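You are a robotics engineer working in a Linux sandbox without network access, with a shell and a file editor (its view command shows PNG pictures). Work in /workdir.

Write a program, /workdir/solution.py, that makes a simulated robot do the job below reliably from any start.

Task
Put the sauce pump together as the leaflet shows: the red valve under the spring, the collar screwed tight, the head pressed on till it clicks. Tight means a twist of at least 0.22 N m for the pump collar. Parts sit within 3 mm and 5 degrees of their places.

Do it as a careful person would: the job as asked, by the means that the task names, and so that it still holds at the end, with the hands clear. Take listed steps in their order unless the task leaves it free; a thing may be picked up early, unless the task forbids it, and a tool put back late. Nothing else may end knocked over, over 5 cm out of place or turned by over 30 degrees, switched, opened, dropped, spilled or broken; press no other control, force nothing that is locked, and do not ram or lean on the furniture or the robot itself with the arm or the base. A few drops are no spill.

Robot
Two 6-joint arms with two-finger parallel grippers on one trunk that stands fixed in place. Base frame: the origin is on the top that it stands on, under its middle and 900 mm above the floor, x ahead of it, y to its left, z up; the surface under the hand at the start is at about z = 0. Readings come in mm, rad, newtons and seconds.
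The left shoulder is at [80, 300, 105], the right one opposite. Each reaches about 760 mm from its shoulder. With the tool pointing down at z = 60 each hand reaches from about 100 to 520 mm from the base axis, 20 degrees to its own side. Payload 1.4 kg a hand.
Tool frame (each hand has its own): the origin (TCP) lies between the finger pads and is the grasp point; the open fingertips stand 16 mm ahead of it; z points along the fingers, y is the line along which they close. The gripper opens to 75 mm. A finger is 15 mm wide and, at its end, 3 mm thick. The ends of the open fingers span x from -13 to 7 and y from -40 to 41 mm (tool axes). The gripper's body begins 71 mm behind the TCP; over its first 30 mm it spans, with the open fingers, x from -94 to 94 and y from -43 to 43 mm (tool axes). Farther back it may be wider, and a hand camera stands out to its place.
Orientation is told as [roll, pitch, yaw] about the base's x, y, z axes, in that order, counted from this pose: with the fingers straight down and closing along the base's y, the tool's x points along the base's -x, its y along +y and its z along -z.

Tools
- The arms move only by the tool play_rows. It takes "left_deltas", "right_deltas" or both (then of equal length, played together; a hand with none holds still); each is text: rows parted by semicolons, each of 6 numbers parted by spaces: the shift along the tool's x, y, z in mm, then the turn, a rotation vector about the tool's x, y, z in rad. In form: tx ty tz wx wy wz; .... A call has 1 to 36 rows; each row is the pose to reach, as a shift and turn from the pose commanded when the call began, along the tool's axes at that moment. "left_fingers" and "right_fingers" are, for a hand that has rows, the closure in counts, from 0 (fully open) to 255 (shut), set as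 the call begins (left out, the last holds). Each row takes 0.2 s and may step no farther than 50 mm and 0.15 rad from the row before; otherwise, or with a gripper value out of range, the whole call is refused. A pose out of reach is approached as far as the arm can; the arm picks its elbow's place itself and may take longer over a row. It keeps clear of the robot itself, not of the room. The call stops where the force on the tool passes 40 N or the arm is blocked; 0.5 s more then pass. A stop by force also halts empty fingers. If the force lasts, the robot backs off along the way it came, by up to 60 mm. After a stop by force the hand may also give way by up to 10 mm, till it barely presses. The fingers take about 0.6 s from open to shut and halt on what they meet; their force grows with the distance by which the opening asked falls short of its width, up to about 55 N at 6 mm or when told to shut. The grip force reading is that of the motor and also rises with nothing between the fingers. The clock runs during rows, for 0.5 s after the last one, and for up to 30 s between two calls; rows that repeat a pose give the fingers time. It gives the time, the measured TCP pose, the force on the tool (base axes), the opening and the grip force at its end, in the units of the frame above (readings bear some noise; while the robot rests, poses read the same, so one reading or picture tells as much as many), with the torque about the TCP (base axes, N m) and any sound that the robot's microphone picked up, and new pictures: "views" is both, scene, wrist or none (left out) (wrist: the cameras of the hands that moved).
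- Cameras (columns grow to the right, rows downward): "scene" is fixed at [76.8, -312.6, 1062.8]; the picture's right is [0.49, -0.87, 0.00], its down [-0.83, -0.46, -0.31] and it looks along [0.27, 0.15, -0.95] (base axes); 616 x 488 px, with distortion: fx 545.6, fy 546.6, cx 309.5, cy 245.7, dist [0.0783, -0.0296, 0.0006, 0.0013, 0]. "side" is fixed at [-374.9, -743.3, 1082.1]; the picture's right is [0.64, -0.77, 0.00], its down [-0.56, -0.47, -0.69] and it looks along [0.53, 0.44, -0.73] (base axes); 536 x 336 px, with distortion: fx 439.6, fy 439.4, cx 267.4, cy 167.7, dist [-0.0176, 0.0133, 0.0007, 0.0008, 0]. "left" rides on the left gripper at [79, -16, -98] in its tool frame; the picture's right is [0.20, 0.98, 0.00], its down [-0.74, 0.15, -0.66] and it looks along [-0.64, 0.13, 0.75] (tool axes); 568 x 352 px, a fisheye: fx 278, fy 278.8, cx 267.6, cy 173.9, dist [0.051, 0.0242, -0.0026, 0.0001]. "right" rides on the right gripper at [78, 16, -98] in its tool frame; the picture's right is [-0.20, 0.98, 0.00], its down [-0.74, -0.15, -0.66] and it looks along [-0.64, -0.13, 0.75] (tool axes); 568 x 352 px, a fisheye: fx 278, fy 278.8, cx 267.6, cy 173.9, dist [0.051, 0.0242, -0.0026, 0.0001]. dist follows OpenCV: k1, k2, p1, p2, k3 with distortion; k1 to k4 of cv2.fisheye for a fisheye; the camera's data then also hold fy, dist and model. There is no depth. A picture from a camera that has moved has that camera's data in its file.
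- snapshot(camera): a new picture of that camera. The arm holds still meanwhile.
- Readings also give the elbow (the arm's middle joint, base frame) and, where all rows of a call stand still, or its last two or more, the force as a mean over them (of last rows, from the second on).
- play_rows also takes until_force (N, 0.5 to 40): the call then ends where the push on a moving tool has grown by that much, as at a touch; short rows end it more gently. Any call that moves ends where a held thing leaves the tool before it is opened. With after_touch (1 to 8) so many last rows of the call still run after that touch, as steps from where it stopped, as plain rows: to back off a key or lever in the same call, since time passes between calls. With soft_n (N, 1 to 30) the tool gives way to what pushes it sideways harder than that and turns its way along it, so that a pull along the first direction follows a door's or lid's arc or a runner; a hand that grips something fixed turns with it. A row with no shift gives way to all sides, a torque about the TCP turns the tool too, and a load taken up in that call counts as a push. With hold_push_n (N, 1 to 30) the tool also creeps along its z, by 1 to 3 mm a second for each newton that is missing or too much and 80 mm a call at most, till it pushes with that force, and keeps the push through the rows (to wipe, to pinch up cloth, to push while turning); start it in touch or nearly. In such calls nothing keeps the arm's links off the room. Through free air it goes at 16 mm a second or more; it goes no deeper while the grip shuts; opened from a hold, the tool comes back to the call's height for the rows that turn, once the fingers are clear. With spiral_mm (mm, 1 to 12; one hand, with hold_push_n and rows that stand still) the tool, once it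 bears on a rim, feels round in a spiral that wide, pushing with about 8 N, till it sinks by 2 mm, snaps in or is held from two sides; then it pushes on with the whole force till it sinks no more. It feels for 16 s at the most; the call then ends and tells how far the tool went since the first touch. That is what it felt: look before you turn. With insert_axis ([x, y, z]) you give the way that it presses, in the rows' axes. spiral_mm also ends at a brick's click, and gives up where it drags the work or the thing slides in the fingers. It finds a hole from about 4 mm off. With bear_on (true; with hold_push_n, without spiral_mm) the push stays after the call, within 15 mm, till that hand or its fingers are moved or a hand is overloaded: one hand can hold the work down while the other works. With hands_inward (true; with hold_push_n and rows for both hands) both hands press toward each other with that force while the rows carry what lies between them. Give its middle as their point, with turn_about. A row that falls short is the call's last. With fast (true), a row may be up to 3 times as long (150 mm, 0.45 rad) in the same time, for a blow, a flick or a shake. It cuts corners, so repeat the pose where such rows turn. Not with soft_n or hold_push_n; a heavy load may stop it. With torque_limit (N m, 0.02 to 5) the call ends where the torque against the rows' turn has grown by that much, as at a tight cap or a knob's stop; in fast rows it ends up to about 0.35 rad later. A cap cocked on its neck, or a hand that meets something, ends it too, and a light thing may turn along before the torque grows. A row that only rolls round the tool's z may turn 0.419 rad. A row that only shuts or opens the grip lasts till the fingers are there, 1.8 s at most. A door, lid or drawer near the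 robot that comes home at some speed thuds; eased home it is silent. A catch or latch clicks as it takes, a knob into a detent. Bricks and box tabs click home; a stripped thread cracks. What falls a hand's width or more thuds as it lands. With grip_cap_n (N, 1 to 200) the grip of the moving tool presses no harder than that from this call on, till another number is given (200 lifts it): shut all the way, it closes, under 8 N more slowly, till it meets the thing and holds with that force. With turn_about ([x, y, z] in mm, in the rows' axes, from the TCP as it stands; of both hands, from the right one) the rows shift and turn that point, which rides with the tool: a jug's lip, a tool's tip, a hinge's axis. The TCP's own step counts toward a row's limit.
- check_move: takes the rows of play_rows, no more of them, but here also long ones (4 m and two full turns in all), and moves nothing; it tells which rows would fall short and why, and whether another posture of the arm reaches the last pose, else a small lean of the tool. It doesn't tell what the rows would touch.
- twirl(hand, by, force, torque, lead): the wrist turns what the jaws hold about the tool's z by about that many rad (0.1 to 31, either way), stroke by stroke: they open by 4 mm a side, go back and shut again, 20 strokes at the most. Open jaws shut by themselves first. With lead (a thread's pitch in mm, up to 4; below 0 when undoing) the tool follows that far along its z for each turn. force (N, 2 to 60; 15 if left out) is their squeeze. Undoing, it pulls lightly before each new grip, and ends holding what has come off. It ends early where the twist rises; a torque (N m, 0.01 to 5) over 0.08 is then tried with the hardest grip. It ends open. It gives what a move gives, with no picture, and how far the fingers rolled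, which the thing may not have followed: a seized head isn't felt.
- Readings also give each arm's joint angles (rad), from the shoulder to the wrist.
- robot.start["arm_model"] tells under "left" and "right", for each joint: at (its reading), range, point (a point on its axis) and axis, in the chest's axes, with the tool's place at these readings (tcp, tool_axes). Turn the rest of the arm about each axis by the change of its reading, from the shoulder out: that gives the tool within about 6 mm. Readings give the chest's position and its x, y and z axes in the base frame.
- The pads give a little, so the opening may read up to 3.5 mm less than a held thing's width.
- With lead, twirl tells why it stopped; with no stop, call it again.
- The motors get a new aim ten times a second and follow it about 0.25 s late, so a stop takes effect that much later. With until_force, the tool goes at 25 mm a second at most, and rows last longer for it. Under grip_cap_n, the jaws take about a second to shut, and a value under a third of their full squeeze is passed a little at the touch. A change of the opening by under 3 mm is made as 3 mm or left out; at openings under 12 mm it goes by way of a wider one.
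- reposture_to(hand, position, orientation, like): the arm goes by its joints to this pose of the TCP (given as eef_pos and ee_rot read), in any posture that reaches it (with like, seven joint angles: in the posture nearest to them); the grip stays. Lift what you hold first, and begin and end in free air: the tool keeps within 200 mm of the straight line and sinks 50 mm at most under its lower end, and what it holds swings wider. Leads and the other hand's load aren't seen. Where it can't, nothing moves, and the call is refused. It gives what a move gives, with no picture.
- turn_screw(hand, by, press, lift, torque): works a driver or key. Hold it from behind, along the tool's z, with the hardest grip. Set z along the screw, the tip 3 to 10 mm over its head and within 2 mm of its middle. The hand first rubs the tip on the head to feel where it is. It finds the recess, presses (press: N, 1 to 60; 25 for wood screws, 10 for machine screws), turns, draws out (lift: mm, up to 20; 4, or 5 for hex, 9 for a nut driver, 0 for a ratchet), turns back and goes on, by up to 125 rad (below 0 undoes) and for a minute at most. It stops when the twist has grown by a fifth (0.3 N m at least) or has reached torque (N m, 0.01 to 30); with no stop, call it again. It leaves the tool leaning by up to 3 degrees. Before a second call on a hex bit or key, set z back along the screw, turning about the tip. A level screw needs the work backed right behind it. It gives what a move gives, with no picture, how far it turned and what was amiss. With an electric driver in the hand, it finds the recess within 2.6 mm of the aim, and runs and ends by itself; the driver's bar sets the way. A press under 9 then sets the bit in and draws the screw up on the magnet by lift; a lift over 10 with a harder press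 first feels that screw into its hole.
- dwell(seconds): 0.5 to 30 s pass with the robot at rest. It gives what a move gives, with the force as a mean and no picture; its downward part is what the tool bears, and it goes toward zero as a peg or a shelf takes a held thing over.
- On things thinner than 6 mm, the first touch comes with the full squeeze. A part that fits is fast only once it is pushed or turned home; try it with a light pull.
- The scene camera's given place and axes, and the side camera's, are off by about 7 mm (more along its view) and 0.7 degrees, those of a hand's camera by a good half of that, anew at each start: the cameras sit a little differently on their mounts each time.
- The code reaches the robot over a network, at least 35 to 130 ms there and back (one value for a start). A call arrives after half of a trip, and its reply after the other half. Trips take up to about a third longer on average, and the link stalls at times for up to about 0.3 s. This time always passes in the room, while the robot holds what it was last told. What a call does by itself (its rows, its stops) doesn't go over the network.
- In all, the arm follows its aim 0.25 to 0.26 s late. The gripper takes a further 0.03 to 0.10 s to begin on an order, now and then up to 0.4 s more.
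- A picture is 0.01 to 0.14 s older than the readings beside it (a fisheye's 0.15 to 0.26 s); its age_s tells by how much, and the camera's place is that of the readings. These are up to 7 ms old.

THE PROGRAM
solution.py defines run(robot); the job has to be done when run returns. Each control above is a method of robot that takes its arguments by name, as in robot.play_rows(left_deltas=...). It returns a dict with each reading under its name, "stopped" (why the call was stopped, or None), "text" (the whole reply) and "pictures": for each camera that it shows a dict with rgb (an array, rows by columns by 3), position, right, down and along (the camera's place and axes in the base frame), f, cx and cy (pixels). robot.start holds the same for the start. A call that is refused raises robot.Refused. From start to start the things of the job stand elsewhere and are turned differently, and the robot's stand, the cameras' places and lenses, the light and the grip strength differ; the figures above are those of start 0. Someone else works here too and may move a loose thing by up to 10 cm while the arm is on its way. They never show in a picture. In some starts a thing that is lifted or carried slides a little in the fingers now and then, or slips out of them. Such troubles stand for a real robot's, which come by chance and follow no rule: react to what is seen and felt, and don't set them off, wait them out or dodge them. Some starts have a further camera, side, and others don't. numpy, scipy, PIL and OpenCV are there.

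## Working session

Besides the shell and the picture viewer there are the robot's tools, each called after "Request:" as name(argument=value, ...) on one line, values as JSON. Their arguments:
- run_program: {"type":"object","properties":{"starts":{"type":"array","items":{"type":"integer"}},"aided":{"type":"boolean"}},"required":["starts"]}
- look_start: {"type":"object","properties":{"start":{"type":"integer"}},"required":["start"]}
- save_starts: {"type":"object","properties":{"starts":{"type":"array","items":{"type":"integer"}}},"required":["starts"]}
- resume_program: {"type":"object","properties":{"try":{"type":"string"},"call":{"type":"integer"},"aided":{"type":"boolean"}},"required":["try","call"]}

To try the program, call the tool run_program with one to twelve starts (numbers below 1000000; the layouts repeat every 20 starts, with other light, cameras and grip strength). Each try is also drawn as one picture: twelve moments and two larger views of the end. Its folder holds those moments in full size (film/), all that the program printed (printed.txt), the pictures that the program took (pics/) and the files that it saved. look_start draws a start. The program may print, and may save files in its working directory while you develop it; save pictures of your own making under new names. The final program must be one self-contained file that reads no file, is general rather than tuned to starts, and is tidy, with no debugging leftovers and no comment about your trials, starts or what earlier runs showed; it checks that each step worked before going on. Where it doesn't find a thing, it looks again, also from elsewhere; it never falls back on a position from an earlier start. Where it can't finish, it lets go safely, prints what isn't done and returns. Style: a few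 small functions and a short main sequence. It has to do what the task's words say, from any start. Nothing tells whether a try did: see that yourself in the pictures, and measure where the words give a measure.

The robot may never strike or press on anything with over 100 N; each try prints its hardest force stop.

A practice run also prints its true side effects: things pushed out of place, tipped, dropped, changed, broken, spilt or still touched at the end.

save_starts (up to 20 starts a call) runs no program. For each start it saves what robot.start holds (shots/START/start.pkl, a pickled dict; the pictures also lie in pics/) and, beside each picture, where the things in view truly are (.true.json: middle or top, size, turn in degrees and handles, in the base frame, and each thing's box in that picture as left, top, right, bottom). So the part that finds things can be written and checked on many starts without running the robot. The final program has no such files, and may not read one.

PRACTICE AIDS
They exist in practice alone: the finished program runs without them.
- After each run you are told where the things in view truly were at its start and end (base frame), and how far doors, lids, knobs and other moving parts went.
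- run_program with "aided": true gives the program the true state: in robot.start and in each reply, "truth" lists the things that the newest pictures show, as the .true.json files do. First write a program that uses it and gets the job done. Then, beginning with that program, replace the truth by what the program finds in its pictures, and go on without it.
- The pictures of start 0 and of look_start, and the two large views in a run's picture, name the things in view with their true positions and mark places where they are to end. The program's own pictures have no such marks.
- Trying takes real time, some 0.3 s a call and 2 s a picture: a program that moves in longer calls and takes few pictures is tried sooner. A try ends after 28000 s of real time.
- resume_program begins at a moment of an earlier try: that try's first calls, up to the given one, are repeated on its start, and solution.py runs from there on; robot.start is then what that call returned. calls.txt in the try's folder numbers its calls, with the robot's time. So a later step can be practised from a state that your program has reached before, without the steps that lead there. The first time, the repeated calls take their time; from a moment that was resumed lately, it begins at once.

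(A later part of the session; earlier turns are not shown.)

```bash
cd /workdir; grep -v -E "refit|find |located|shares" runs/039_start105/log.txt | cut -c1-170 | awk 'NR<=112'
```

```text
  69 label [ 352. -259.   63.] t0 y98 err [1.3 0.3 0.7] T t0 y98
  69 MOUNT lid cpu 137
  69  BRING
  69   plan lid True right score 13.61 lean 25 h 23 end t0 [259.  -6.  28.] t0 y87 err [-0.6  0.2  3.2] T t0 y177
  71   approach right lid 0.51 [ 2.3  0.6 -0.3]
  74   closed 35.70 36.00
  80    sight crock 0.42 0.42/0.36 at [-4.4 -3.6 14.7] t1.4 y-0.4 dp [ 0.2 -0.9 -0.2] dt [0. 0. 0.] TRUE [ -6.  -5. 115.] t1 dy0 
  84    sight crock 0.45 0.46/0.44 at [0.1 0.1 4.7] t0.5 y-0.4 dp [-0.1 -0.1 -0. ] dt [0. 0. 0.] TRUE [ -1.  -1. 104.] t1 dy0 
  92     lower f7 left 0.1 maxF 5 [-0.4  0.  -3.8] off [0.1 0.5]
  94     sight crock 0.44 0.40/0.42 at [ 1.   1.1 -6. ] t1.1 y0.6 dp [-0.3 -0.2 -0.1] dt [0. 0. 0.] TRUE [ 0.  0. 94.] t0 dy1 
  94    ENTER True
 100   lower f8 left 11.8 maxF 8 [ 1.6 -1.1  3. ] off [-0.1 -0.4]
 105   INSPECT 0.56 0.56 [ 0.6  0.3 93.9] t1.1 y-0.5 TRUE [-1.  0. 94.] t0 dy0
 105 MOUNT barrel cpu 152
 105  BRING
 105   plan barrel True right score 11.85 lean 25 h 95 end t0 [421.  13.  61.] t0 y90 err [-0.4  0.   1.1] T t0 y70
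 109   approach right barrel 0.54 [ 1.6  1.  -0.1]
 114   closed 33.30 35.00
 120    sight lid 0.52 0.59/0.46 at [ 1.   0.6 17.1] t1.3  dp [0.  2.5 1.5] dt [-0.8  0.3  1.2] TRUE [ -1.  -1. 137.] t1 dy-80 
 124    sight lid 0.53 0.54/0.51 at [0.5 0.1 4.9] t0.4  dp [-0.1 -0.2 -0.5] dt [-0.5  0.2 -0.6] TRUE [ -1.   0. 125.] t1 dy-78 
 133     lower f7 left 0.5 maxF 4 [-0.5  0.6  3.7] off [-0.2  1.3]
 133     lower f13 left 0.5 maxF 4 [-0.5  0.6  3.7] off [-0.  0.]
 135     sight lid 0.51 0.46/0.53 at [  1.4  -0.4 -13.9] t0.1  dp [ 0.6 -0.1 -0.3] dt [0. 0. 0.] TRUE [ -1.   0. 107.] t1 dy-78 
 135    ENTER True
 156   lower f24 left 4.6 maxF 25 [-0.8 -0.9  2.3] off [0.9 1.8]
 161   INSPECT 0.55 0.43 [ 0.2 -0.2 36.7] t0.3 y-60.0 TRUE [ 0.  1. 37.] t2 dy-78
 161  PRESS
 165   approach right lid 0.54 [-0.7 -1.9  0.7]
 181   lower f24 left 10.6 maxF 25 [-3.1  0.6  2.4] off [0.2 1.6]
 187   INSPECT 0.49 0.39 [-1.   1.3 34.2] t1.5 y0.0 TRUE [ 1.  1. 34.] t0 dy-78
 187 MOUNT valve cpu 159
 187  BRING
 187   plan valve True right score 9.59 lean 45 h 17 end t0 [ 404. -157.   20.] t0 y89 err [0.  0.2 0.1] T t0 y112
 191   approach right valve 0.59 [-0.9 -0.8  0.4]
 195   closed 19.00 21.00
 201    sight barrel 0.50 0.45/0.44 at [-1.5  2.2 17.1] t0.6  dp [-0.  -0.2  2.1] dt [ 0.3 -0.9  0.5] TRUE [ -1.   2. 147.] t1 dy69 
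 205    sight barrel 0.45 0.45/0.38 at [-0.1  0.3  4.8] t0.6  dp [ 0.2 -0.1  0.3] dt [ 0.3 -0.2  0.3] TRUE [  1.   0. 135.] t1 dy69 
 208     lower f7 left 4.7 maxF 7 [-3.4  0.   7.1] off [ 0.4 -0.5]
 209     wiggle 3 [0.8 0.8 0.2] [-3.4 -0.2  8. ]
 210     lower f7 left 5.8 maxF 8 [-3.  -0.6  0.4] off [0.9 0. ]
 211     wiggle 5 [-0.1  0.1  0.1] [ 0.6 -0.1  4. ]
 220     lower f7 left 6.0 maxF 9 [-2.   0.9  1.1] off [ 0.2 -1.3]
 233     lower f16 left 5.4 maxF 20 [-2.6 -0.4  1.5] off [0.2 1.8]
 235     sight barrel 0.38 0.39/0.00 at [ 2.6  1.  -4.7] t0.8  dp [-0.2  0.1 -3.1] dt [0. 0. 0.] TRUE [  2.   0. 128.] t3 dy69 
 235    ENTER True
 245   lower f16 left 7.3 maxF 19 [-2.6  0.6  3.4] off [-0.1 -0.6]
 247 MOUNT spring cpu 162
 247  BRING
 247   plan spring True right score 11.46 lean 25 h 42 end t0 [ 387. -416.   35.] t0 y90 err [-1.2  0.8  0.2] T t0 y109
 251   approach right spring 0.60 [-0.4  0.7  0.4]
 256   closed 17.70 20.00
 262    sight barrel 0.45 0.37/0.35 at [-1.   0.8 17.8] t1.5  dp [-0.6  0.5  0.8] dt [1.4 0.5 0.5] TRUE [  0.   0. 148.] t0 dy20 
 267    sight barrel 0.45 0.39/0.32 at [ 1.2 -2.  15.7] t1.4  dp [ 0.7 -0.3  2.2] dt [-0.3  1.3 -0.7] TRUE [  2.  -1. 144.] t1 dy21 
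 276    sight barrel 0.42 0.36/0.25 at [ 1.2  0.6 11.6] t0.2  dp [-0.6  0.4  0.6] dt [-1.  -0.4  2.1] TRUE [  1.   0. 142.] t3 dy20 
 286    sight barrel 0.42 0.34/0.24 at [-1.9  1.  12.9] t1.4  dp [ 0.5 -0.4 -0.8] dt [ 1.5 -1.4 -0.9] TRUE [ -3.   0. 142.] t2 dy20 
 293    sight barrel 0.42 0.36/0.33 at [ 0.  -2.  13.4] t1.0  dp [ 0.4  0.1 -0.1] dt [-0.1  1.6 -0.5] TRUE [  0.  -2. 142.] t1 dy21 
 303     lower f20 left 10.9 maxF 22 [-2.9 -0.2  4.3] off [ 2.6 -0.2]
 305     sight barrel 0.49 0.45/0.44 at [ 2.3 -3.1 -0.9] t0.6  dp [-0.9 -0.2 -1.8] dt [0. 0. 0.] TRUE [  3.  -2. 130.] t1 dy21 
 305    ENTER False
 313    sight barrel 0.51 0.36/0.20 at [-0.2  0.9  3.4] t0.6  dp [ 1.7  0.1 -0.2] dt [ 2.2 -1.   1.1] TRUE [  0.   1. 135.] t1 dy22 
 318    sight barrel 0.52 0.38/0.22 at [-0.1 -0.3  6. ] t1.2  dp [ 1.4 -0.4 -0.5] dt [ 1.4 -0.4 -1.3] TRUE [  0.   0. 137.] t1 dy22 
 324     lower f7 left 8.4 maxF 8 [-3.3 -0.4  2.8] off [1.4 0.7]
 325     wiggle 3 [ 1.3  0.6 -0.6] [-1.9 -0.3  7.5]
 326     lower f7 left 8.7 maxF 7 [-2.6 -0.2  2.7] off [1.  0.5]
 327     wiggle 5 [-0.1 -0.  -0.1] [0.3 0.3 5.3]
 331     lower f7 left 8.7 maxF 10 [-2.7  0.   0.8] off [0.3 0.3]
 341     lower f20 left 8.7 maxF 23 [-1.   0.4 -0.4] off [-0.7 -1.2]
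 343     sight barrel 0.49 0.45/0.40 at [ 3.6 -0.2 -2. ] t0.9  dp [ 0.1 -0.  -0.7] dt [0. 0. 0.] TRUE [  3.   0. 130.] t2 dy21 
 343    ENTER False
 350    sight barrel 0.54 0.36/0.09 at [ 1.5 -1.8  7. ] t2.0  dp [ 0.1 -0.   0.4] dt [-1.   1.4 -1.5] TRUE [  1.  -1. 137.] t1 dy21 
 354    sight barrel 0.47 0.38/0.09 at [0.6 1.8 6.9] t1.1  dp [-0.1  0.5 -0.1] dt [-0.2 -1.7 -1.6] TRUE [ -1.   1. 136.] t3 dy21 
 357    sight barrel 0.50 0.37/0.10 at [-1.9  0.7  6.3] t2.5  dp [-0.6  0.1  0.2] dt [ 1.4 -0.6 -0.6] TRUE [ -1.  -1. 134.] t3 dy21 
 363    sight barrel 0.48 0.38/0.09 at [ 0.6 -3.   4.6] t1.3  dp [-0.1 -0.4  0.2] dt [-0.7  2.2  0. ] TRUE [  1.  -3. 132.] t2 dy22 
 365     lower f7 left 11.9 maxF 10 [-3.5  0.5  6.8] off [ 1.3 -2.2]
 366     wiggle 3 [ 3.2  0.7 -0. ] [0.  0.2 6.7]
 369     lower f7 left 12.4 maxF 9 [-1.6  0.2  1.7] off [1.2 0.1]
 370     wiggle 5 [-0.9 -0.2 -1. ] [-0.4  0.3  6.1]
 372     lower f7 left 12.1 maxF 10 [ 1.4 -0.3  8.6] off [-0.1 -0.8]
 381     lower f20 left 12.0 maxF 20 [ 0.5 -0.2  2.8] off [ 1.2 -0. ]
 383     sight barrel 0.40 0.43/0.30 at [ 5.9 -5.8  1.6] t1.2  dp [ 0.4  0.2 -0.4] dt [0. 0. 0.] TRUE [  6.  -3. 130.] t1 dy22 
 383    ENTER False
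 388    sight barrel 0.51 0.34/0.09 at [-0.6  1.   5.1] t1.7  dp [-1.2  0.3  0.5] dt [-0.3 -0.4  0.4] TRUE [  0.   1. 133.] t1 dy21 
 392    sight barrel 0.43 0.38/0.10 at [-0.5  2.   4.6] t0.3  dp [-0.8 -0.2  0.5] dt [-0.  -1.2  0.3] TRUE [  0.   2. 132.] t2 dy23 
 396    sight barrel 0.44 0.36/0.10 at [0.2 0.3 5.4] t0.6  dp [ 0.4  0.2 -0. ] dt [ 0.6 -0.1 -0. ] TRUE [  1.   0. 133.] t2 dy22 
 398     lower f7 left 10.9 maxF 9 [-3.4 -0.8  6.2] off [-0.1  1.1]
 399     wiggle 3 [ 0.4 -0.1 -1.1] [-1.1  0.2 10. ]
 400     lower f7 left 9.6 maxF 10 [-1.  -0.1  7.8] off [-0.1 -0.1]
 401     wiggle 5 [ 0.8  0.1 -1. ] [-1.3 -0.1  8. ]
 402     lower f7 left 8.7 maxF 8 [-0.8  0.8  2.2] off [ 0. -0.]
 409     lower f20 left -4.3 maxF 14 [-0.7  0.8 10.6] off [-1.1 -0.7]
 411     sight barrel 0.34 0.42/0.15 at [  0.4   0.1 -14.8] t0.9  dp [-0.2 -0.3 -0.4] dt [0. 0. 0.] TRUE [  2.   0. 115.] t2 dy23 
 411    ENTER True
 424   lower f22 left 5.4 maxF 24 [-2.3 -1.6  7.8] off [1.2 1.2]
 426 MOUNT plunger cpu 168
 426  BRING
 426   plan plunger True right score 13.95 lean 25 h 58 end t0 [ 405. -350.   59.] t0 y89 err [-1.8 -0.5 -0.5] T t0 y-92
 430   approach right plunger 0.26 [1.1 0.5 1.8]
 434   closed 10.90 12.00
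 440    sight barrel 0.32 0.34/0.30 at [ 0.5 -1.8 21.1] t1.0  dp [ 0.5 -0.4  0.8] dt [-1.6  1.3  2.7] TRUE [  2.  -1. 150.] t0 dy150 
 448    sight barrel 0.31 0.35/0.31 at [-0.7 -0.3 18.8] t1.6  dp [-0.1  0.  -0. ] dt [ 0.   0.6 -0.1] TRUE [  1.   0. 148.] t1 dy150 
 453    sight barrel 0.31 0.35/0.30 at [ 1.1  1.4 19.2] t0.7  dp [ 0.2 -0.2 -0.4] dt [-0.6 -2.2 -0.8] TRUE [  1.   1. 148.] t2 dy150 
 459    sight barrel 0.34 0.36/0.32 at [ 0.7 -0.3 17.3] t0.7  dp [ 0.2  0.2 -0.3] dt [0.1 0.2 0.1] TRUE [  1.  -1. 146.] t2 dy150 
 473     lower f30 left -1.8 maxF 19 [-2.7 -0.2  6.6] off [-0.7  0.4]
 475     sight barrel 0.28 0.23/0.25 at [  1.2  -0.3 -12.5] t0.5  dp [-0.  -0.3 -0.7] dt [0. 0. 0.] TRUE [  1.  -1. 118.] t1 dy150 
 475    ENTER True
 490   lower f33 left 11.7 maxF 35 [-0.8  0.3  3.9] off [ 0.7 -1.4]
 495   INSPECT 0.60 0.21 [ 0.5  0.4 99.1] t1.3 y-30.7 TRUE [  1.  -1. 102.] t1 dy149
 495 MOUNT collar cpu 172
 495  BRING
 495   plan collar True right score 13.75 lean 35 h 17 end t0 [ 228. -333.   27.] t0 y90 err [-1.6 -0.7  2.3] T t0 y-103
 499   approach right collar 0.47 [ 0.5 -1.8  0.3]
 503   closed 44.20 46.00
```

```bash
cd /workdir; grep -v -E "refit|shares" runs/039_start105/log.txt | awk '$1>=503' | cut -c1-165 | sed 's/  */ /g' | awk 'NR<=75'
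```

```text
 503 closed 44.20 46.00
 509 sight plunger 0.39 0.21/0.24 at [-2.1 1.8 42. ] t2.4 dp [ 0.9 -0.9 1.4] dt [ 4.3 -2.8 -0.7] TRUE [ -3. 0. 216.] t1 dy-147 tt0.8 [ 1. -1. 102.] t1 dy14
 514 sight plunger 0.35 0.18/0.23 at [0.9 1.1 4.4] t0.8 dp [ 0.7 -0. -0.3] dt [-0.4 -1. 0.5] TRUE [ 1. -1. 180.] t2 dy-149 tt1.8 [ 1. -1. 102.] t1 dy149
 518 sight plunger 0.34 0.19/0.23 at [-0.8 0.1 6.2] t0.8 dp [-0.2 0.1 0.2] dt [ 0.9 0.1 -1.3] TRUE [ 0. -2. 180.] t3 dy-149 tt1.6 [ 1. -1. 102.] t1 dy14
 531 lower f7 left 13.5 maxF 8 [-1.1 0.8 -2.2] off [ 4.2 -1.7]
 532 wiggle 3 [-0.5 -1.2 -0.4] [1.5 0.7 2.1]
 538 lower f7 left 12.6 maxF 9 [-1.9 -0.5 0. ] off [0.3 2.4]
 539 wiggle 5 [ 0.9 0.2 -0.6] [ 0.7 -0.4 5.2]
 542 lower f7 left 12.3 maxF 7 [ 0.6 -0.9 3.7] off [-0.3 0.5]
 544 sight plunger 0.33 0.29/0.43 at [ 3.8 -0.8 -7.8] t1.3 dp [ 0.2 -0.1 -0.1] dt [0. 0. 0.] TRUE [ 5. -3. 166.] t2 dy-149 tt1.6 [ 4. -1. 102.] t3 dy148
 544 ENTER False
 551 sight plunger 0.35 0.20/0.22 at [ 1.9 -0.1 4.8] t1.3 dp [ 0. -0.2 -0. ] dt [-1.7 -0.3 0.2] TRUE [ 1. -4. 179.] t2 dy-149 tt2.8 [ 0. -2. 102.] t3 dy14
 555 sight plunger 0.34 0.18/0.23 at [-0.5 0.5 5.4] t1.3 dp [-0.2 0.1 0.1] dt [ 0.3 -0. 0.1] TRUE [ -1. -4. 179.] t2 dy-149 tt2.8 [ 0. -2. 102.] t3 dy14
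 568 lower f7 left 12.3 maxF 9 [-0.6 0.2 -1.2] off [2.5 2.5]
 569 wiggle 3 [1.8 0.6 0.1] [1.2 0.1 4. ]
 573 lower f7 left 11.6 maxF 9 [-1.1 0.8 2.4] off [-2.6 -1.2]
 574 wiggle 5 [ 3.1 -1.5 0. ] [0. 0.5 4.7]
 577 lower f7 left 11.7 maxF 8 [-1.2 0.2 0.9] off [-4.8 0.6]
 579 sight plunger 0.36 0.32/0.40 at [-0.7 1.7 -8.2] t1.0 dp [-0.1 0.1 0.1] dt [0. 0. 0.] TRUE [ -1. -1. 166.] t2 dy-148 tt2.8 [ 0. -2. 102.] t2 dy149
 579 ENTER False
 587 sight plunger 0.33 0.18/0.22 at [ 3.4 -2.8 4.5] t1.1 dp [-0.2 -0.2 -0. ] dt [-4.3 1.7 -0.5] TRUE [ 0. -5. 178.] t1 dy-149 tt2.9 [ -3. -1. 102.] t3 dy14
 590 sight plunger 0.35 0.19/0.23 at [ 1. -0. 5.7] t1.4 dp [ 0.1 -0.1 -0. ] dt [-0.4 -0.8 -0.3] TRUE [ -4. -3. 179.] t2 dy-148 tt2.9 [ -3. -1. 102.] t3 dy14
 595 sight plunger 0.35 0.19/0.22 at [0.3 0.1 5.6] t0.7 dp [-0. 0.1 -0.1] dt [ 0.4 -0.5 -0.5] TRUE [ -4. -2. 178.] t3 dy-149 tt2.5 [ -3. -1. 102.] t3 dy149
 611 lower f7 left 30.0 maxF 8 [-1.2 0.4 -1.3] off [3.6 0.1]
 612 wiggle 3 [-0.8 -0.3 -1. ] [ 0.3 0.2 -0.5]
 621 lower f7 left 39.6 maxF 10 [-1.2 -1.3 -1.5] off [0.1 2. ]
 622 wiggle 5 [-1.4 -1.8 -0.8] [1.7 0.6 1.1]
 632 lower f7 left 44.4 maxF 10 [-0.8 -0.8 -1.5] off [1.7 1.4]
 634 sight plunger 0.34 0.26/0.46 at [ 2.9 2.5 24.6] t0.3 dp [-0.6 0.4 0.3] dt [0. 0. 0.] TRUE [ -2. -1. 197.] t3 dy-150 tt2.5 [ 3. 0. 102.] t3 dy149
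 634 ENTER False
 639 sight plunger 0.35 0.18/0.21 at [-8.4 -1.6 5.6] t0.4 dp [-0.2 -0.3 0. ] dt [ 8.4 2.6 -1. ] TRUE [ -3. -3. 177.] t3 dy-150 tt3.5 [ 3. 0. 102.] t3 dy14
 644 sight plunger 0.38 0.21/0.20 at [-0.5 0.2 5.2] t0.6 dp [ 0.4 -0.1 -0.1] dt [1.7 0.5 0.4] TRUE [ 6. 0. 177.] t3 dy-149 tt5.2 [ 3. 0. 102.] t3 dy149
 652 lower f7 left 15.7 maxF 8 [-1.1 0. -0.7] off [0.8 2.4]
 653 wiggle 3 [ 1.5 1.1 -0.5] [-0.4 -0.8 3.3]
 657 lower f7 left 15.0 maxF 8 [-0.6 0.1 0.1] off [-1. -1.3]
 658 wiggle 5 [ 0. -2.1 -0.5] [-0.2 0.4 5.5]
 663 lower f7 left 15.0 maxF 9 [1.2 0.4 2. ] off [-1.7 0.9]
 665 sight plunger 0.37 0.32/0.41 at [-1.6 0.7 -5. ] t0.7 dp [-0.2 -0.1 0. ] dt [0. 0. 0.] TRUE [ 4. 1. 167.] t3 dy-148 tt5.2 [ 2. -1. 102.] t3 dy148
 665 ENTER False
 673 sight plunger 0.35 0.19/0.20 at [1.5 1.5 5.6] t1.0 dp [ 0.2 0.1 -0. ] dt [-1.9 -1.9 -0.6] TRUE [ 5. 0. 177.] t2 dy-150 tt4.1 [ 2. -1. 102.] t2 dy148
 678 sight plunger 0.36 0.20/0.20 at [-0.7 -0.4 5.1] t0.4 dp [-0.3 0.1 0.2] dt [-0.7 0.6 -0.1] TRUE [ 3. -2. 176.] t2 dy-151 tt3.9 [ 2. -1. 102.] t2 dy14
 689 lower f7 left 14.5 maxF 9 [-2.8 0. 1.4] off [2.7 1.1]
 690 wiggle 3 [-1.5 0.4 -5.1] [ 1. 1.1 -1.8]
 695 lower f7 left 0.2 maxF 1 [ 0.7 -0.3 0.2] off [-1.1 0.2]
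 697 sight plunger 0.41 0.29/0.56 at [ -0.9 1.3 -19.8] t0.4 dp [ 0.1 0.2 -0. ] dt [0. 0. 0.] TRUE [ 3. -1. 151.] t2 dy-151 tt3.9 [ 2. 0. 102.] t2 dy148
 697 ENTER True
 703 sight lid 0.38 0.39/0.39 at [-0.6 -0.9 5.4] t2.2 dp [0.7 0.1 0.1] dt [ 1.5 1.2 -0. ] TRUE [ -1. -1. 135.] t3 dy-150 
 711 sight lid 0.39 0.41/0.41 at [-1.1 1. 5.1] t0.8 dp [ 0.2 0.2 -0.1] dt [ 1. -0.5 0.1] TRUE [ -2. 1. 135.] t1 dy-150 
 716 sight lid 0.38 0.43/0.41 at [-0.2 1.9 6. ] t1.7 dp [ 0. -0.3 0. ] dt [ 0.1 -1.7 -0.8] TRUE [ 0. 1. 135.] t1 dy-150 
 720 sight lid 0.38 0.40/0.41 at [ 1. -0.2 4.6] t0.5 dp [-0. -0.1 0.1] dt [-0.7 0.4 1. ] TRUE [ 0. 1. 135.] t1 dy-149 
 727 lower f7 left 0.9 maxF 2 [1. 0.8 0.3] off [ 0.1 -0.9]
 729 sight lid 0.38 0.28/0.52 at [ 1.8 -1.2 -7.2] t0.4 dp [-0.1 -0.1 -0.1] dt [0. 0. 0.] TRUE [ 2. 0. 123.] t1 dy-150 
 729 ENTER True
 733 lower f8 left 19.0 maxF 10 [1.4 0.9 6.4] off [-2.2 0.7]
 738 INSPECT 0.51 0.40 [ -1.4 -0. 116.6] t1.9 y45.5 TRUE [ 0. 0. 116.] t0 dy-149
 742 approach right collar 0.45 [ 1. -1.4 -0.9]
 748 twist [-0.23, 0.28, 0.06] yaw -142 z 138.7 [0.1 1.4 6.6]
 749 twist [-0.14, -0.22, 0.06] yaw -171 z 138.5 [-2.4 0.6 0.2]
 750 twist [-0.27, -0.46, 0.08] yaw 159 z 138.3 [-4.7 0.9 4.8]
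 751 twist [-0.25, -0.24, 0.04] yaw 129 z 138.3 [-2.9 2.3 2.9]
 758 twist [0.01, -0.02, 0.08] yaw -142 z 138.0 [-0.6 0.6 0.4]
 759 twist [-0.43, 0.23, 0.06] yaw -171 z 137.8 [-1.7 0.6 5.5]
 760 twist [-0.57, 0.48, 0.13] yaw 159 z 137.8 [-1.6 1.7 7.1]
 761 twist [-0.65, 0.45, 0.04] yaw 130 z 138.1 [-1.4 3. 8.6]
 768 twist [-0.15, -0.22, 0.1] yaw -141 z 137.1 [-0.4 0.8 5.7]
 769 twist [-0.26, -0.37, 0.04] yaw -171 z 137.3 [-4.5 0.8 3.8]
 770 twist [-0.44, 0.0, 0.08] yaw 159 z 137.0 [-2.5 2.3 7.2]
 771 twist [-0.38, -0.07, 0.06] yaw 129 z 137.0 [-1.6 1.6 4.7]
 778 twist [-0.1, 0.06, 0.08] yaw -142 z 137.2 [-1. 0.4 3.9]
 779 twist [-0.35, -0.22, 0.08] yaw -172 z 137.4 [-1.9 1.9 5.2]
 780 twist [-0.49, 0.22, 0.06] yaw 159 z 137.7 [-2.7 2.3 5.7]
 781 twist [-0.41, 0.35, 0.09] yaw 129 z 138.5 [-0.2 2.2 4.2]
 788 twist [0.14, 0.15, 0.06] yaw -142 z 136.9 [ 0.9 -1.3 4.5]
 789 twist [-0.11, 0.14, 0.07] yaw -171 z 136.6 [-1.3 0.8 3.2]
 790 twist [-0.29, 0.09, 0.05] yaw 159 z 136.8 [-2.9 1.7 3.6]
```

```bash
cd /workdir; grep -v -E "refit|shares|find |located|approach|closed|BRING" runs/039_start101/log.txt | awk '$1>=130' | cut -c1-150 | sed 's/  */ /g; s/dp \[.*\] dt \[[^]]*\]//; s/off \[.*//' | awk 'NR<=110'
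```

```text
 138 sight lid 0.34 0.64/0.51 at [ 1.2 0.5 13.3] t1.3  TRUE [ -2. -1. 133.] t1 dy149 
 143 sight lid 0.36 0.62/0.52 at [0.4 2.2 7.4] t0.7  TRUE [ 1. 1. 125.] t1 dy151 
 153 sight lid 0.37 0.60/0.52 at [-1.2 -1.8 3.3] t0.2  TRUE [ 0. 3. 122.] t1 dy151 
 160 sight lid 0.36 0.61/0.52 at [-0.8 -0.8 5.2] t0.8  TRUE [ 0. 3. 124.] t1 dy151 
 172 lower f7 left 12.2 maxF 7 [ 0.2 -0.8 0.1] 
 173 wiggle 3 [-1.1 -1.9 -2.7] [ 0. 0.7 -1.9]
 190 lower f7 left 3.4 maxF 8 [ 0.5 1. -1.8] 
 196 lower f13 left -2.0 maxF 9 [-1.2 -0.1 2.6] 
 198 sight lid 0.39 0.45/0.23 at [ -1.7 -3.1 -15.9] t1.4  TRUE [ 0. 1. 105.] t0 dy149 
 198 ENTER True
 224 TROUBLE play_rows was refused: row 1 steps farther than a row can; nothing moved
 224 FREE_HANDS
 226 SURVEY
 271 PRESS
 292 lower f24 left 8.4 maxF 25 [-3.7 -2.1 9.9] 
 297 INSPECT 0.54 0.39 [ 1.3 0.1 33.3] t1.6 y-0.0 TRUE [ 0. 1. 34.] t0 dy148
 297 MOUNT valve cpu 231
 297 plan valve True left score 10.88 lean 35 h 17 end t0 [324. 204. 21.] t0 y90 err [0.7 1.5 0.8] T t0 y2
 308 sight barrel 0.58 0.41/0.34 at [ 0.8 -0.8 14.6] t1.2  TRUE [ 0. 1. 144.] t1 dy65 
 312 sight barrel 0.52 0.44/0.32 at [0.6 0.5 4.6] t1.6  TRUE [ 0. -1. 134.] t1 dy64 
 315 sight barrel 0.53 0.44/0.34 at [ 0. -0.2 5.5] t1.2  TRUE [ 1. 0. 135.] t2 dy64 
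 324 lower f7 left 5.3 maxF 8 [-2.5 2.3 -1.6] 
 325 wiggle 3 [-1.8 -1.3 -0.3] [0.8 1.7 5.3]
 331 lower f7 left 4.9 maxF 10 [-1.7 0.2 -0.7] 
 332 wiggle 5 [ 0.3 0.4 -0.4] [-0.6 1.3 2.4]
 337 lower f7 left 5.4 maxF 7 [-1.5 1.4 -2.3] 
 344 lower f16 left -2.1 maxF 17 [-1.5 2. 7.8] 
 346 sight barrel 0.27 0.23/0.00 at [ 1.1 -0.3 -9. ] t0.7  TRUE [ 1. 1. 123.] t4 dy64 
 346 ENTER True
 350 lower f16 left 2.6 maxF 17 [-0.5 3.2 8.5] 
 352 MOUNT spring cpu 234
 352 plan spring True left score 8.70 lean 45 h 42 end t0 [411. -45. 35.] t0 y90 err [ 2.2 2.3 -0. ] T t0 y174
 363 sight barrel 0.41 0.32/0.29 at [-3. 1.5 18.7] t1.1  TRUE [ 3. -1. 147.] t1 dy-32 
 366 sight barrel 0.36 0.29/0.34 at [-1.6 -0.3 13.4] t1.3  TRUE [ 0. 0. 141.] t1 dy-31 
 369 sight barrel 0.39 0.32/0.32 at [ 0. -0.6 11.9] t1.6  TRUE [ -1. 0. 140.] t1 dy-31 
 387 TROUBLE play_rows was refused: row 1 steps farther than a row can; nothing moved
 387 FREE_HANDS
 389 SURVEY
 412 PUSH_AGAIN
 423 lower f22 left 25.9 maxF 23 [-2. -2.6 8.4] 
 425 PUSH_AGAIN
 436 lower f22 left 26.3 maxF 22 [-2.6 -2.2 7.7] 
 438 PUSH_AGAIN
 451 lower f22 left 26.7 maxF 25 [-3.2 -2.7 3.9] 
 453 PUSH_AGAIN
 466 lower f22 left 27.1 maxF 24 [-1.6 -1.2 -0.4] 
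 468 plan spring True right score 11.19 lean 25 h 42 end t0 [322. -66. 159.] t1 y-92 err [ 0.5 -0.9 -5.7] T t0 y-114
 479 sight barrel 0.35 0.18/0.14 at [ 2. 3.1 23.5] t0.8  TRUE [ 2. -1. 156.] t0 dy-22 
 487 sight barrel 0.34 0.27/0.31 at [-1.8 -2.6 10.2] t0.8  TRUE [ 2. 3. 145.] t1 dy-21 
 491 sight barrel 0.40 0.19/0.15 at [ 3.5 1.7 15.8] t0.7  TRUE [ 0. 0. 148.] t1 dy-21 
 498 sight barrel 0.44 0.36/0.33 at [-2.6 -2. 15.1] t1.2  TRUE [ 3. 2. 145.] t1 dy-21 
 504 sight barrel 0.48 0.24/0.33 at [-0.3 0.5 12.5] t1.5  TRUE [ 1. -1. 143.] t0 dy-21 
 516 lower f20 left 9.8 maxF 21 [-0.6 -1.6 -1.6] 
 518 sight barrel 0.51 0.50/0.42 at [-2.4 -0.2 -0.3] t1.7  TRUE [ 2. -2. 130.] t2 dy-23 
 518 ENTER False
 522 sight barrel 0.52 0.25/0.34 at [-0.1 1.5 6.9] t0.5  TRUE [ 0. -2. 136.] t1 dy-21 
 527 sight barrel 0.50 0.21/0.27 at [0.4 0.5 2.9] t0.6  TRUE [ 0. 0. 133.] t1 dy-21 
 531 lower f7 left 8.3 maxF 8 [-0.4 1.3 6.5] 
 532 wiggle 3 [ 1.4 1.7 -0.6] [-2.3 -2. 1.9]
 536 lower f7 left 7.9 maxF 8 [-1.2 -1.1 0. ] 
 537 wiggle 5 [-0.9 0.8 -1.2] [0.4 0.3 3.6]
 540 lower f7 left 7.0 maxF 7 [-0.4 0.1 -2.1] 
 546 lower f20 left -2.3 maxF 12 [-0.2 1.2 6.7] 
 548 sight barrel 0.34 0.27/0.24 at [ 1.3 1.5 -12.3] t0.4  TRUE [ 0. 0. 119.] t2 dy-21 
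 548 ENTER True
 562 lower f22 left 3.0 maxF 27 [-0.2 -1.1 5.6] 
 564 MOUNT plunger cpu 244
 564 plan plunger True right score 14.12 lean 25 h 58 end t0 [ 412. -194. 59.] t0 y90 err [ 1.6 0.7 -0.5] T t0 y-90
 576 sight barrel 0.34 0.18/0.27 at [ 3.5 1.7 23. ] t0.3  TRUE [ -3. 0. 152.] t0 dy-14 
 581 sight barrel 0.34 0.34/0.28 at [-0.9 0.2 17.6] t0.9  TRUE [ 0. 1. 148.] t0 dy-15 
 584 sight barrel 0.34 0.28/0.26 at [-0.8 0. 17.7] t1.1  TRUE [ 1. 1. 148.] t0 dy-15 
 598 lower f30 left -4.5 maxF 21 [-2.6 -3. 7.9] 
 600 sight barrel 0.26 0.21/0.21 at [ -1.8 -0.5 -14.6] t1.2  TRUE [ 0. 0. 114.] t1 dy-15 
 600 ENTER True
 615 lower f33 left 11.6 maxF 38 [-2.7 -3.1 10.2] 
 620 INSPECT 0.60 0.21 [ -0.5 -0.4 101.9] t1.3 y165.7 TRUE [ 1. 1. 102.] t0 dy-14
 620 MOUNT collar cpu 247
 620 plan collar True right score 13.75 lean 35 h 17 end t0 [ 296. -226. 25.] t0 y90 err [-0.3 0.9 -0.1] T t0 y14
 632 sight plunger 0.43 0.22/0.23 at [ 1. 2. 38.4] t0.3  TRUE [ -1. 0. 214.] t1 dy45 tt0.7 [ 1. 1. 102.] 
 636 sight plunger 0.42 0.21/0.22 at [-0.4 -0.2 3.8] t0.1  TRUE [ 1. 1. 180.] t1 dy45 tt0.3 [ 1. 1. 
 650 lower f7 left -0.6 maxF 2 [1.2 0.1 0.8] 
 652 sight plunger 0.43 0.40/0.48 at [ -0.2 0.4 -20.7] t0.2  TRUE [ 1. 1. 156.] t1 dy45 tt0.3 [ 1. 1. 10
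 652 ENTER True
 659 sight lid 0.43 0.45/0.49 at [-0.3 -0. 6. ] t0.8  TRUE [ -1. 0. 135.] t1 dy45 
 665 lower f7 left -0.9 maxF 1 [1. 1.2 0.5] 
 667 sight lid 0.44 0.39/0.54 at [-0.4 0.1 -9.1] t0.2  TRUE [ -1. 1. 120.] t1 dy45 
 667 ENTER True
 670 lower f8 left 23.4 maxF 11 [ 0.3 -0.7 6.1] 
 675 INSPECT 0.51 0.42 [ 0.2 -1.4 115.6] t1.0 y120.5 TRUE [ 0. 0. 116.] t0 dy45
 684 twist [0.08, 0.04, 0.06] yaw -113 z 139.5 [-1. -0.8 4.5]
 685 twist [0.35, -0.18, 0.05] yaw -142 z 139.0 [-4.1 -2.7 4.3]
 686 twist [0.23, 0.26, 0.07] yaw -172 z 138.5 [-4.3 -2.3 9.8]
 687 twist [0.45, 0.22, 0.05] yaw 158 z 138.4 [-2.4 -0.5 5.8]
 695 twist [0.09, 0.07, 0.03] yaw -113 z 139.7 [ 0.3 -0.5 3.8]
 696 twist [-0.02, 0.38, 0.09] yaw -143 z 139.1 [-2. -3. 4.9]
 697 twist [0.43, -0.18, 0.02] yaw -173 z 139.2 [-2.9 -2.6 8.1]
 698 twist [0.58, 0.21, 0.06] yaw 157 z 138.9 [-1.3 -2.6 7.3]
 705 twist [0.26, 0.02, 0.09] yaw -113 z 140.1 [ 0.3 -0.8 4.5]
 706 twist [0.33, -0.28, 0.03] yaw -143 z 140.0 [-5.1 -4. 3.3]
 707 twist [0.51, -0.19, 0.05] yaw -173 z 139.7 [-4.7 -3.6 7.3]
 708 twist [0.5, 0.21, 0.06] yaw 157 z 139.7 [-1.5 -2.7 6.9]
 715 twist [-0.29, 0.41, 0.07] yaw -112 z 139.1 [1.9 1.9 5.9]
 716 twist [-0.16, 0.48, 0.04] yaw -142 z 139.3 [ 1. -0.4 6.2]
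 717 twist [0.44, 0.52, 0.04] yaw -172 z 138.5 [-1.3 -3.1 6.8]
 718 twist [0.51, 0.29, 0.02] yaw 158 z 138.1 [-1. -1.6 8.3]
 726 twist [0.22, -0.14, 0.07] yaw -113 z 139.6 [-0.3 -0.1 2.7]
 727 twist [0.34, -0.19, 0.05] yaw -143 z 138.8 [-4.9 -3.4 5.4]
 728 twist [0.49, -0.23, 0.01] yaw -173 z 139.0 [-4.5 -2.9 7.6]
 729 twist [0.65, 0.12, 0.02] yaw 156 z 138.3 [-3.2 -2.7 9.4]
 736 twist [0.18, -0.05, 0.07] yaw -113 z 139.7 [ 1.3 -0.1 3.9]
```

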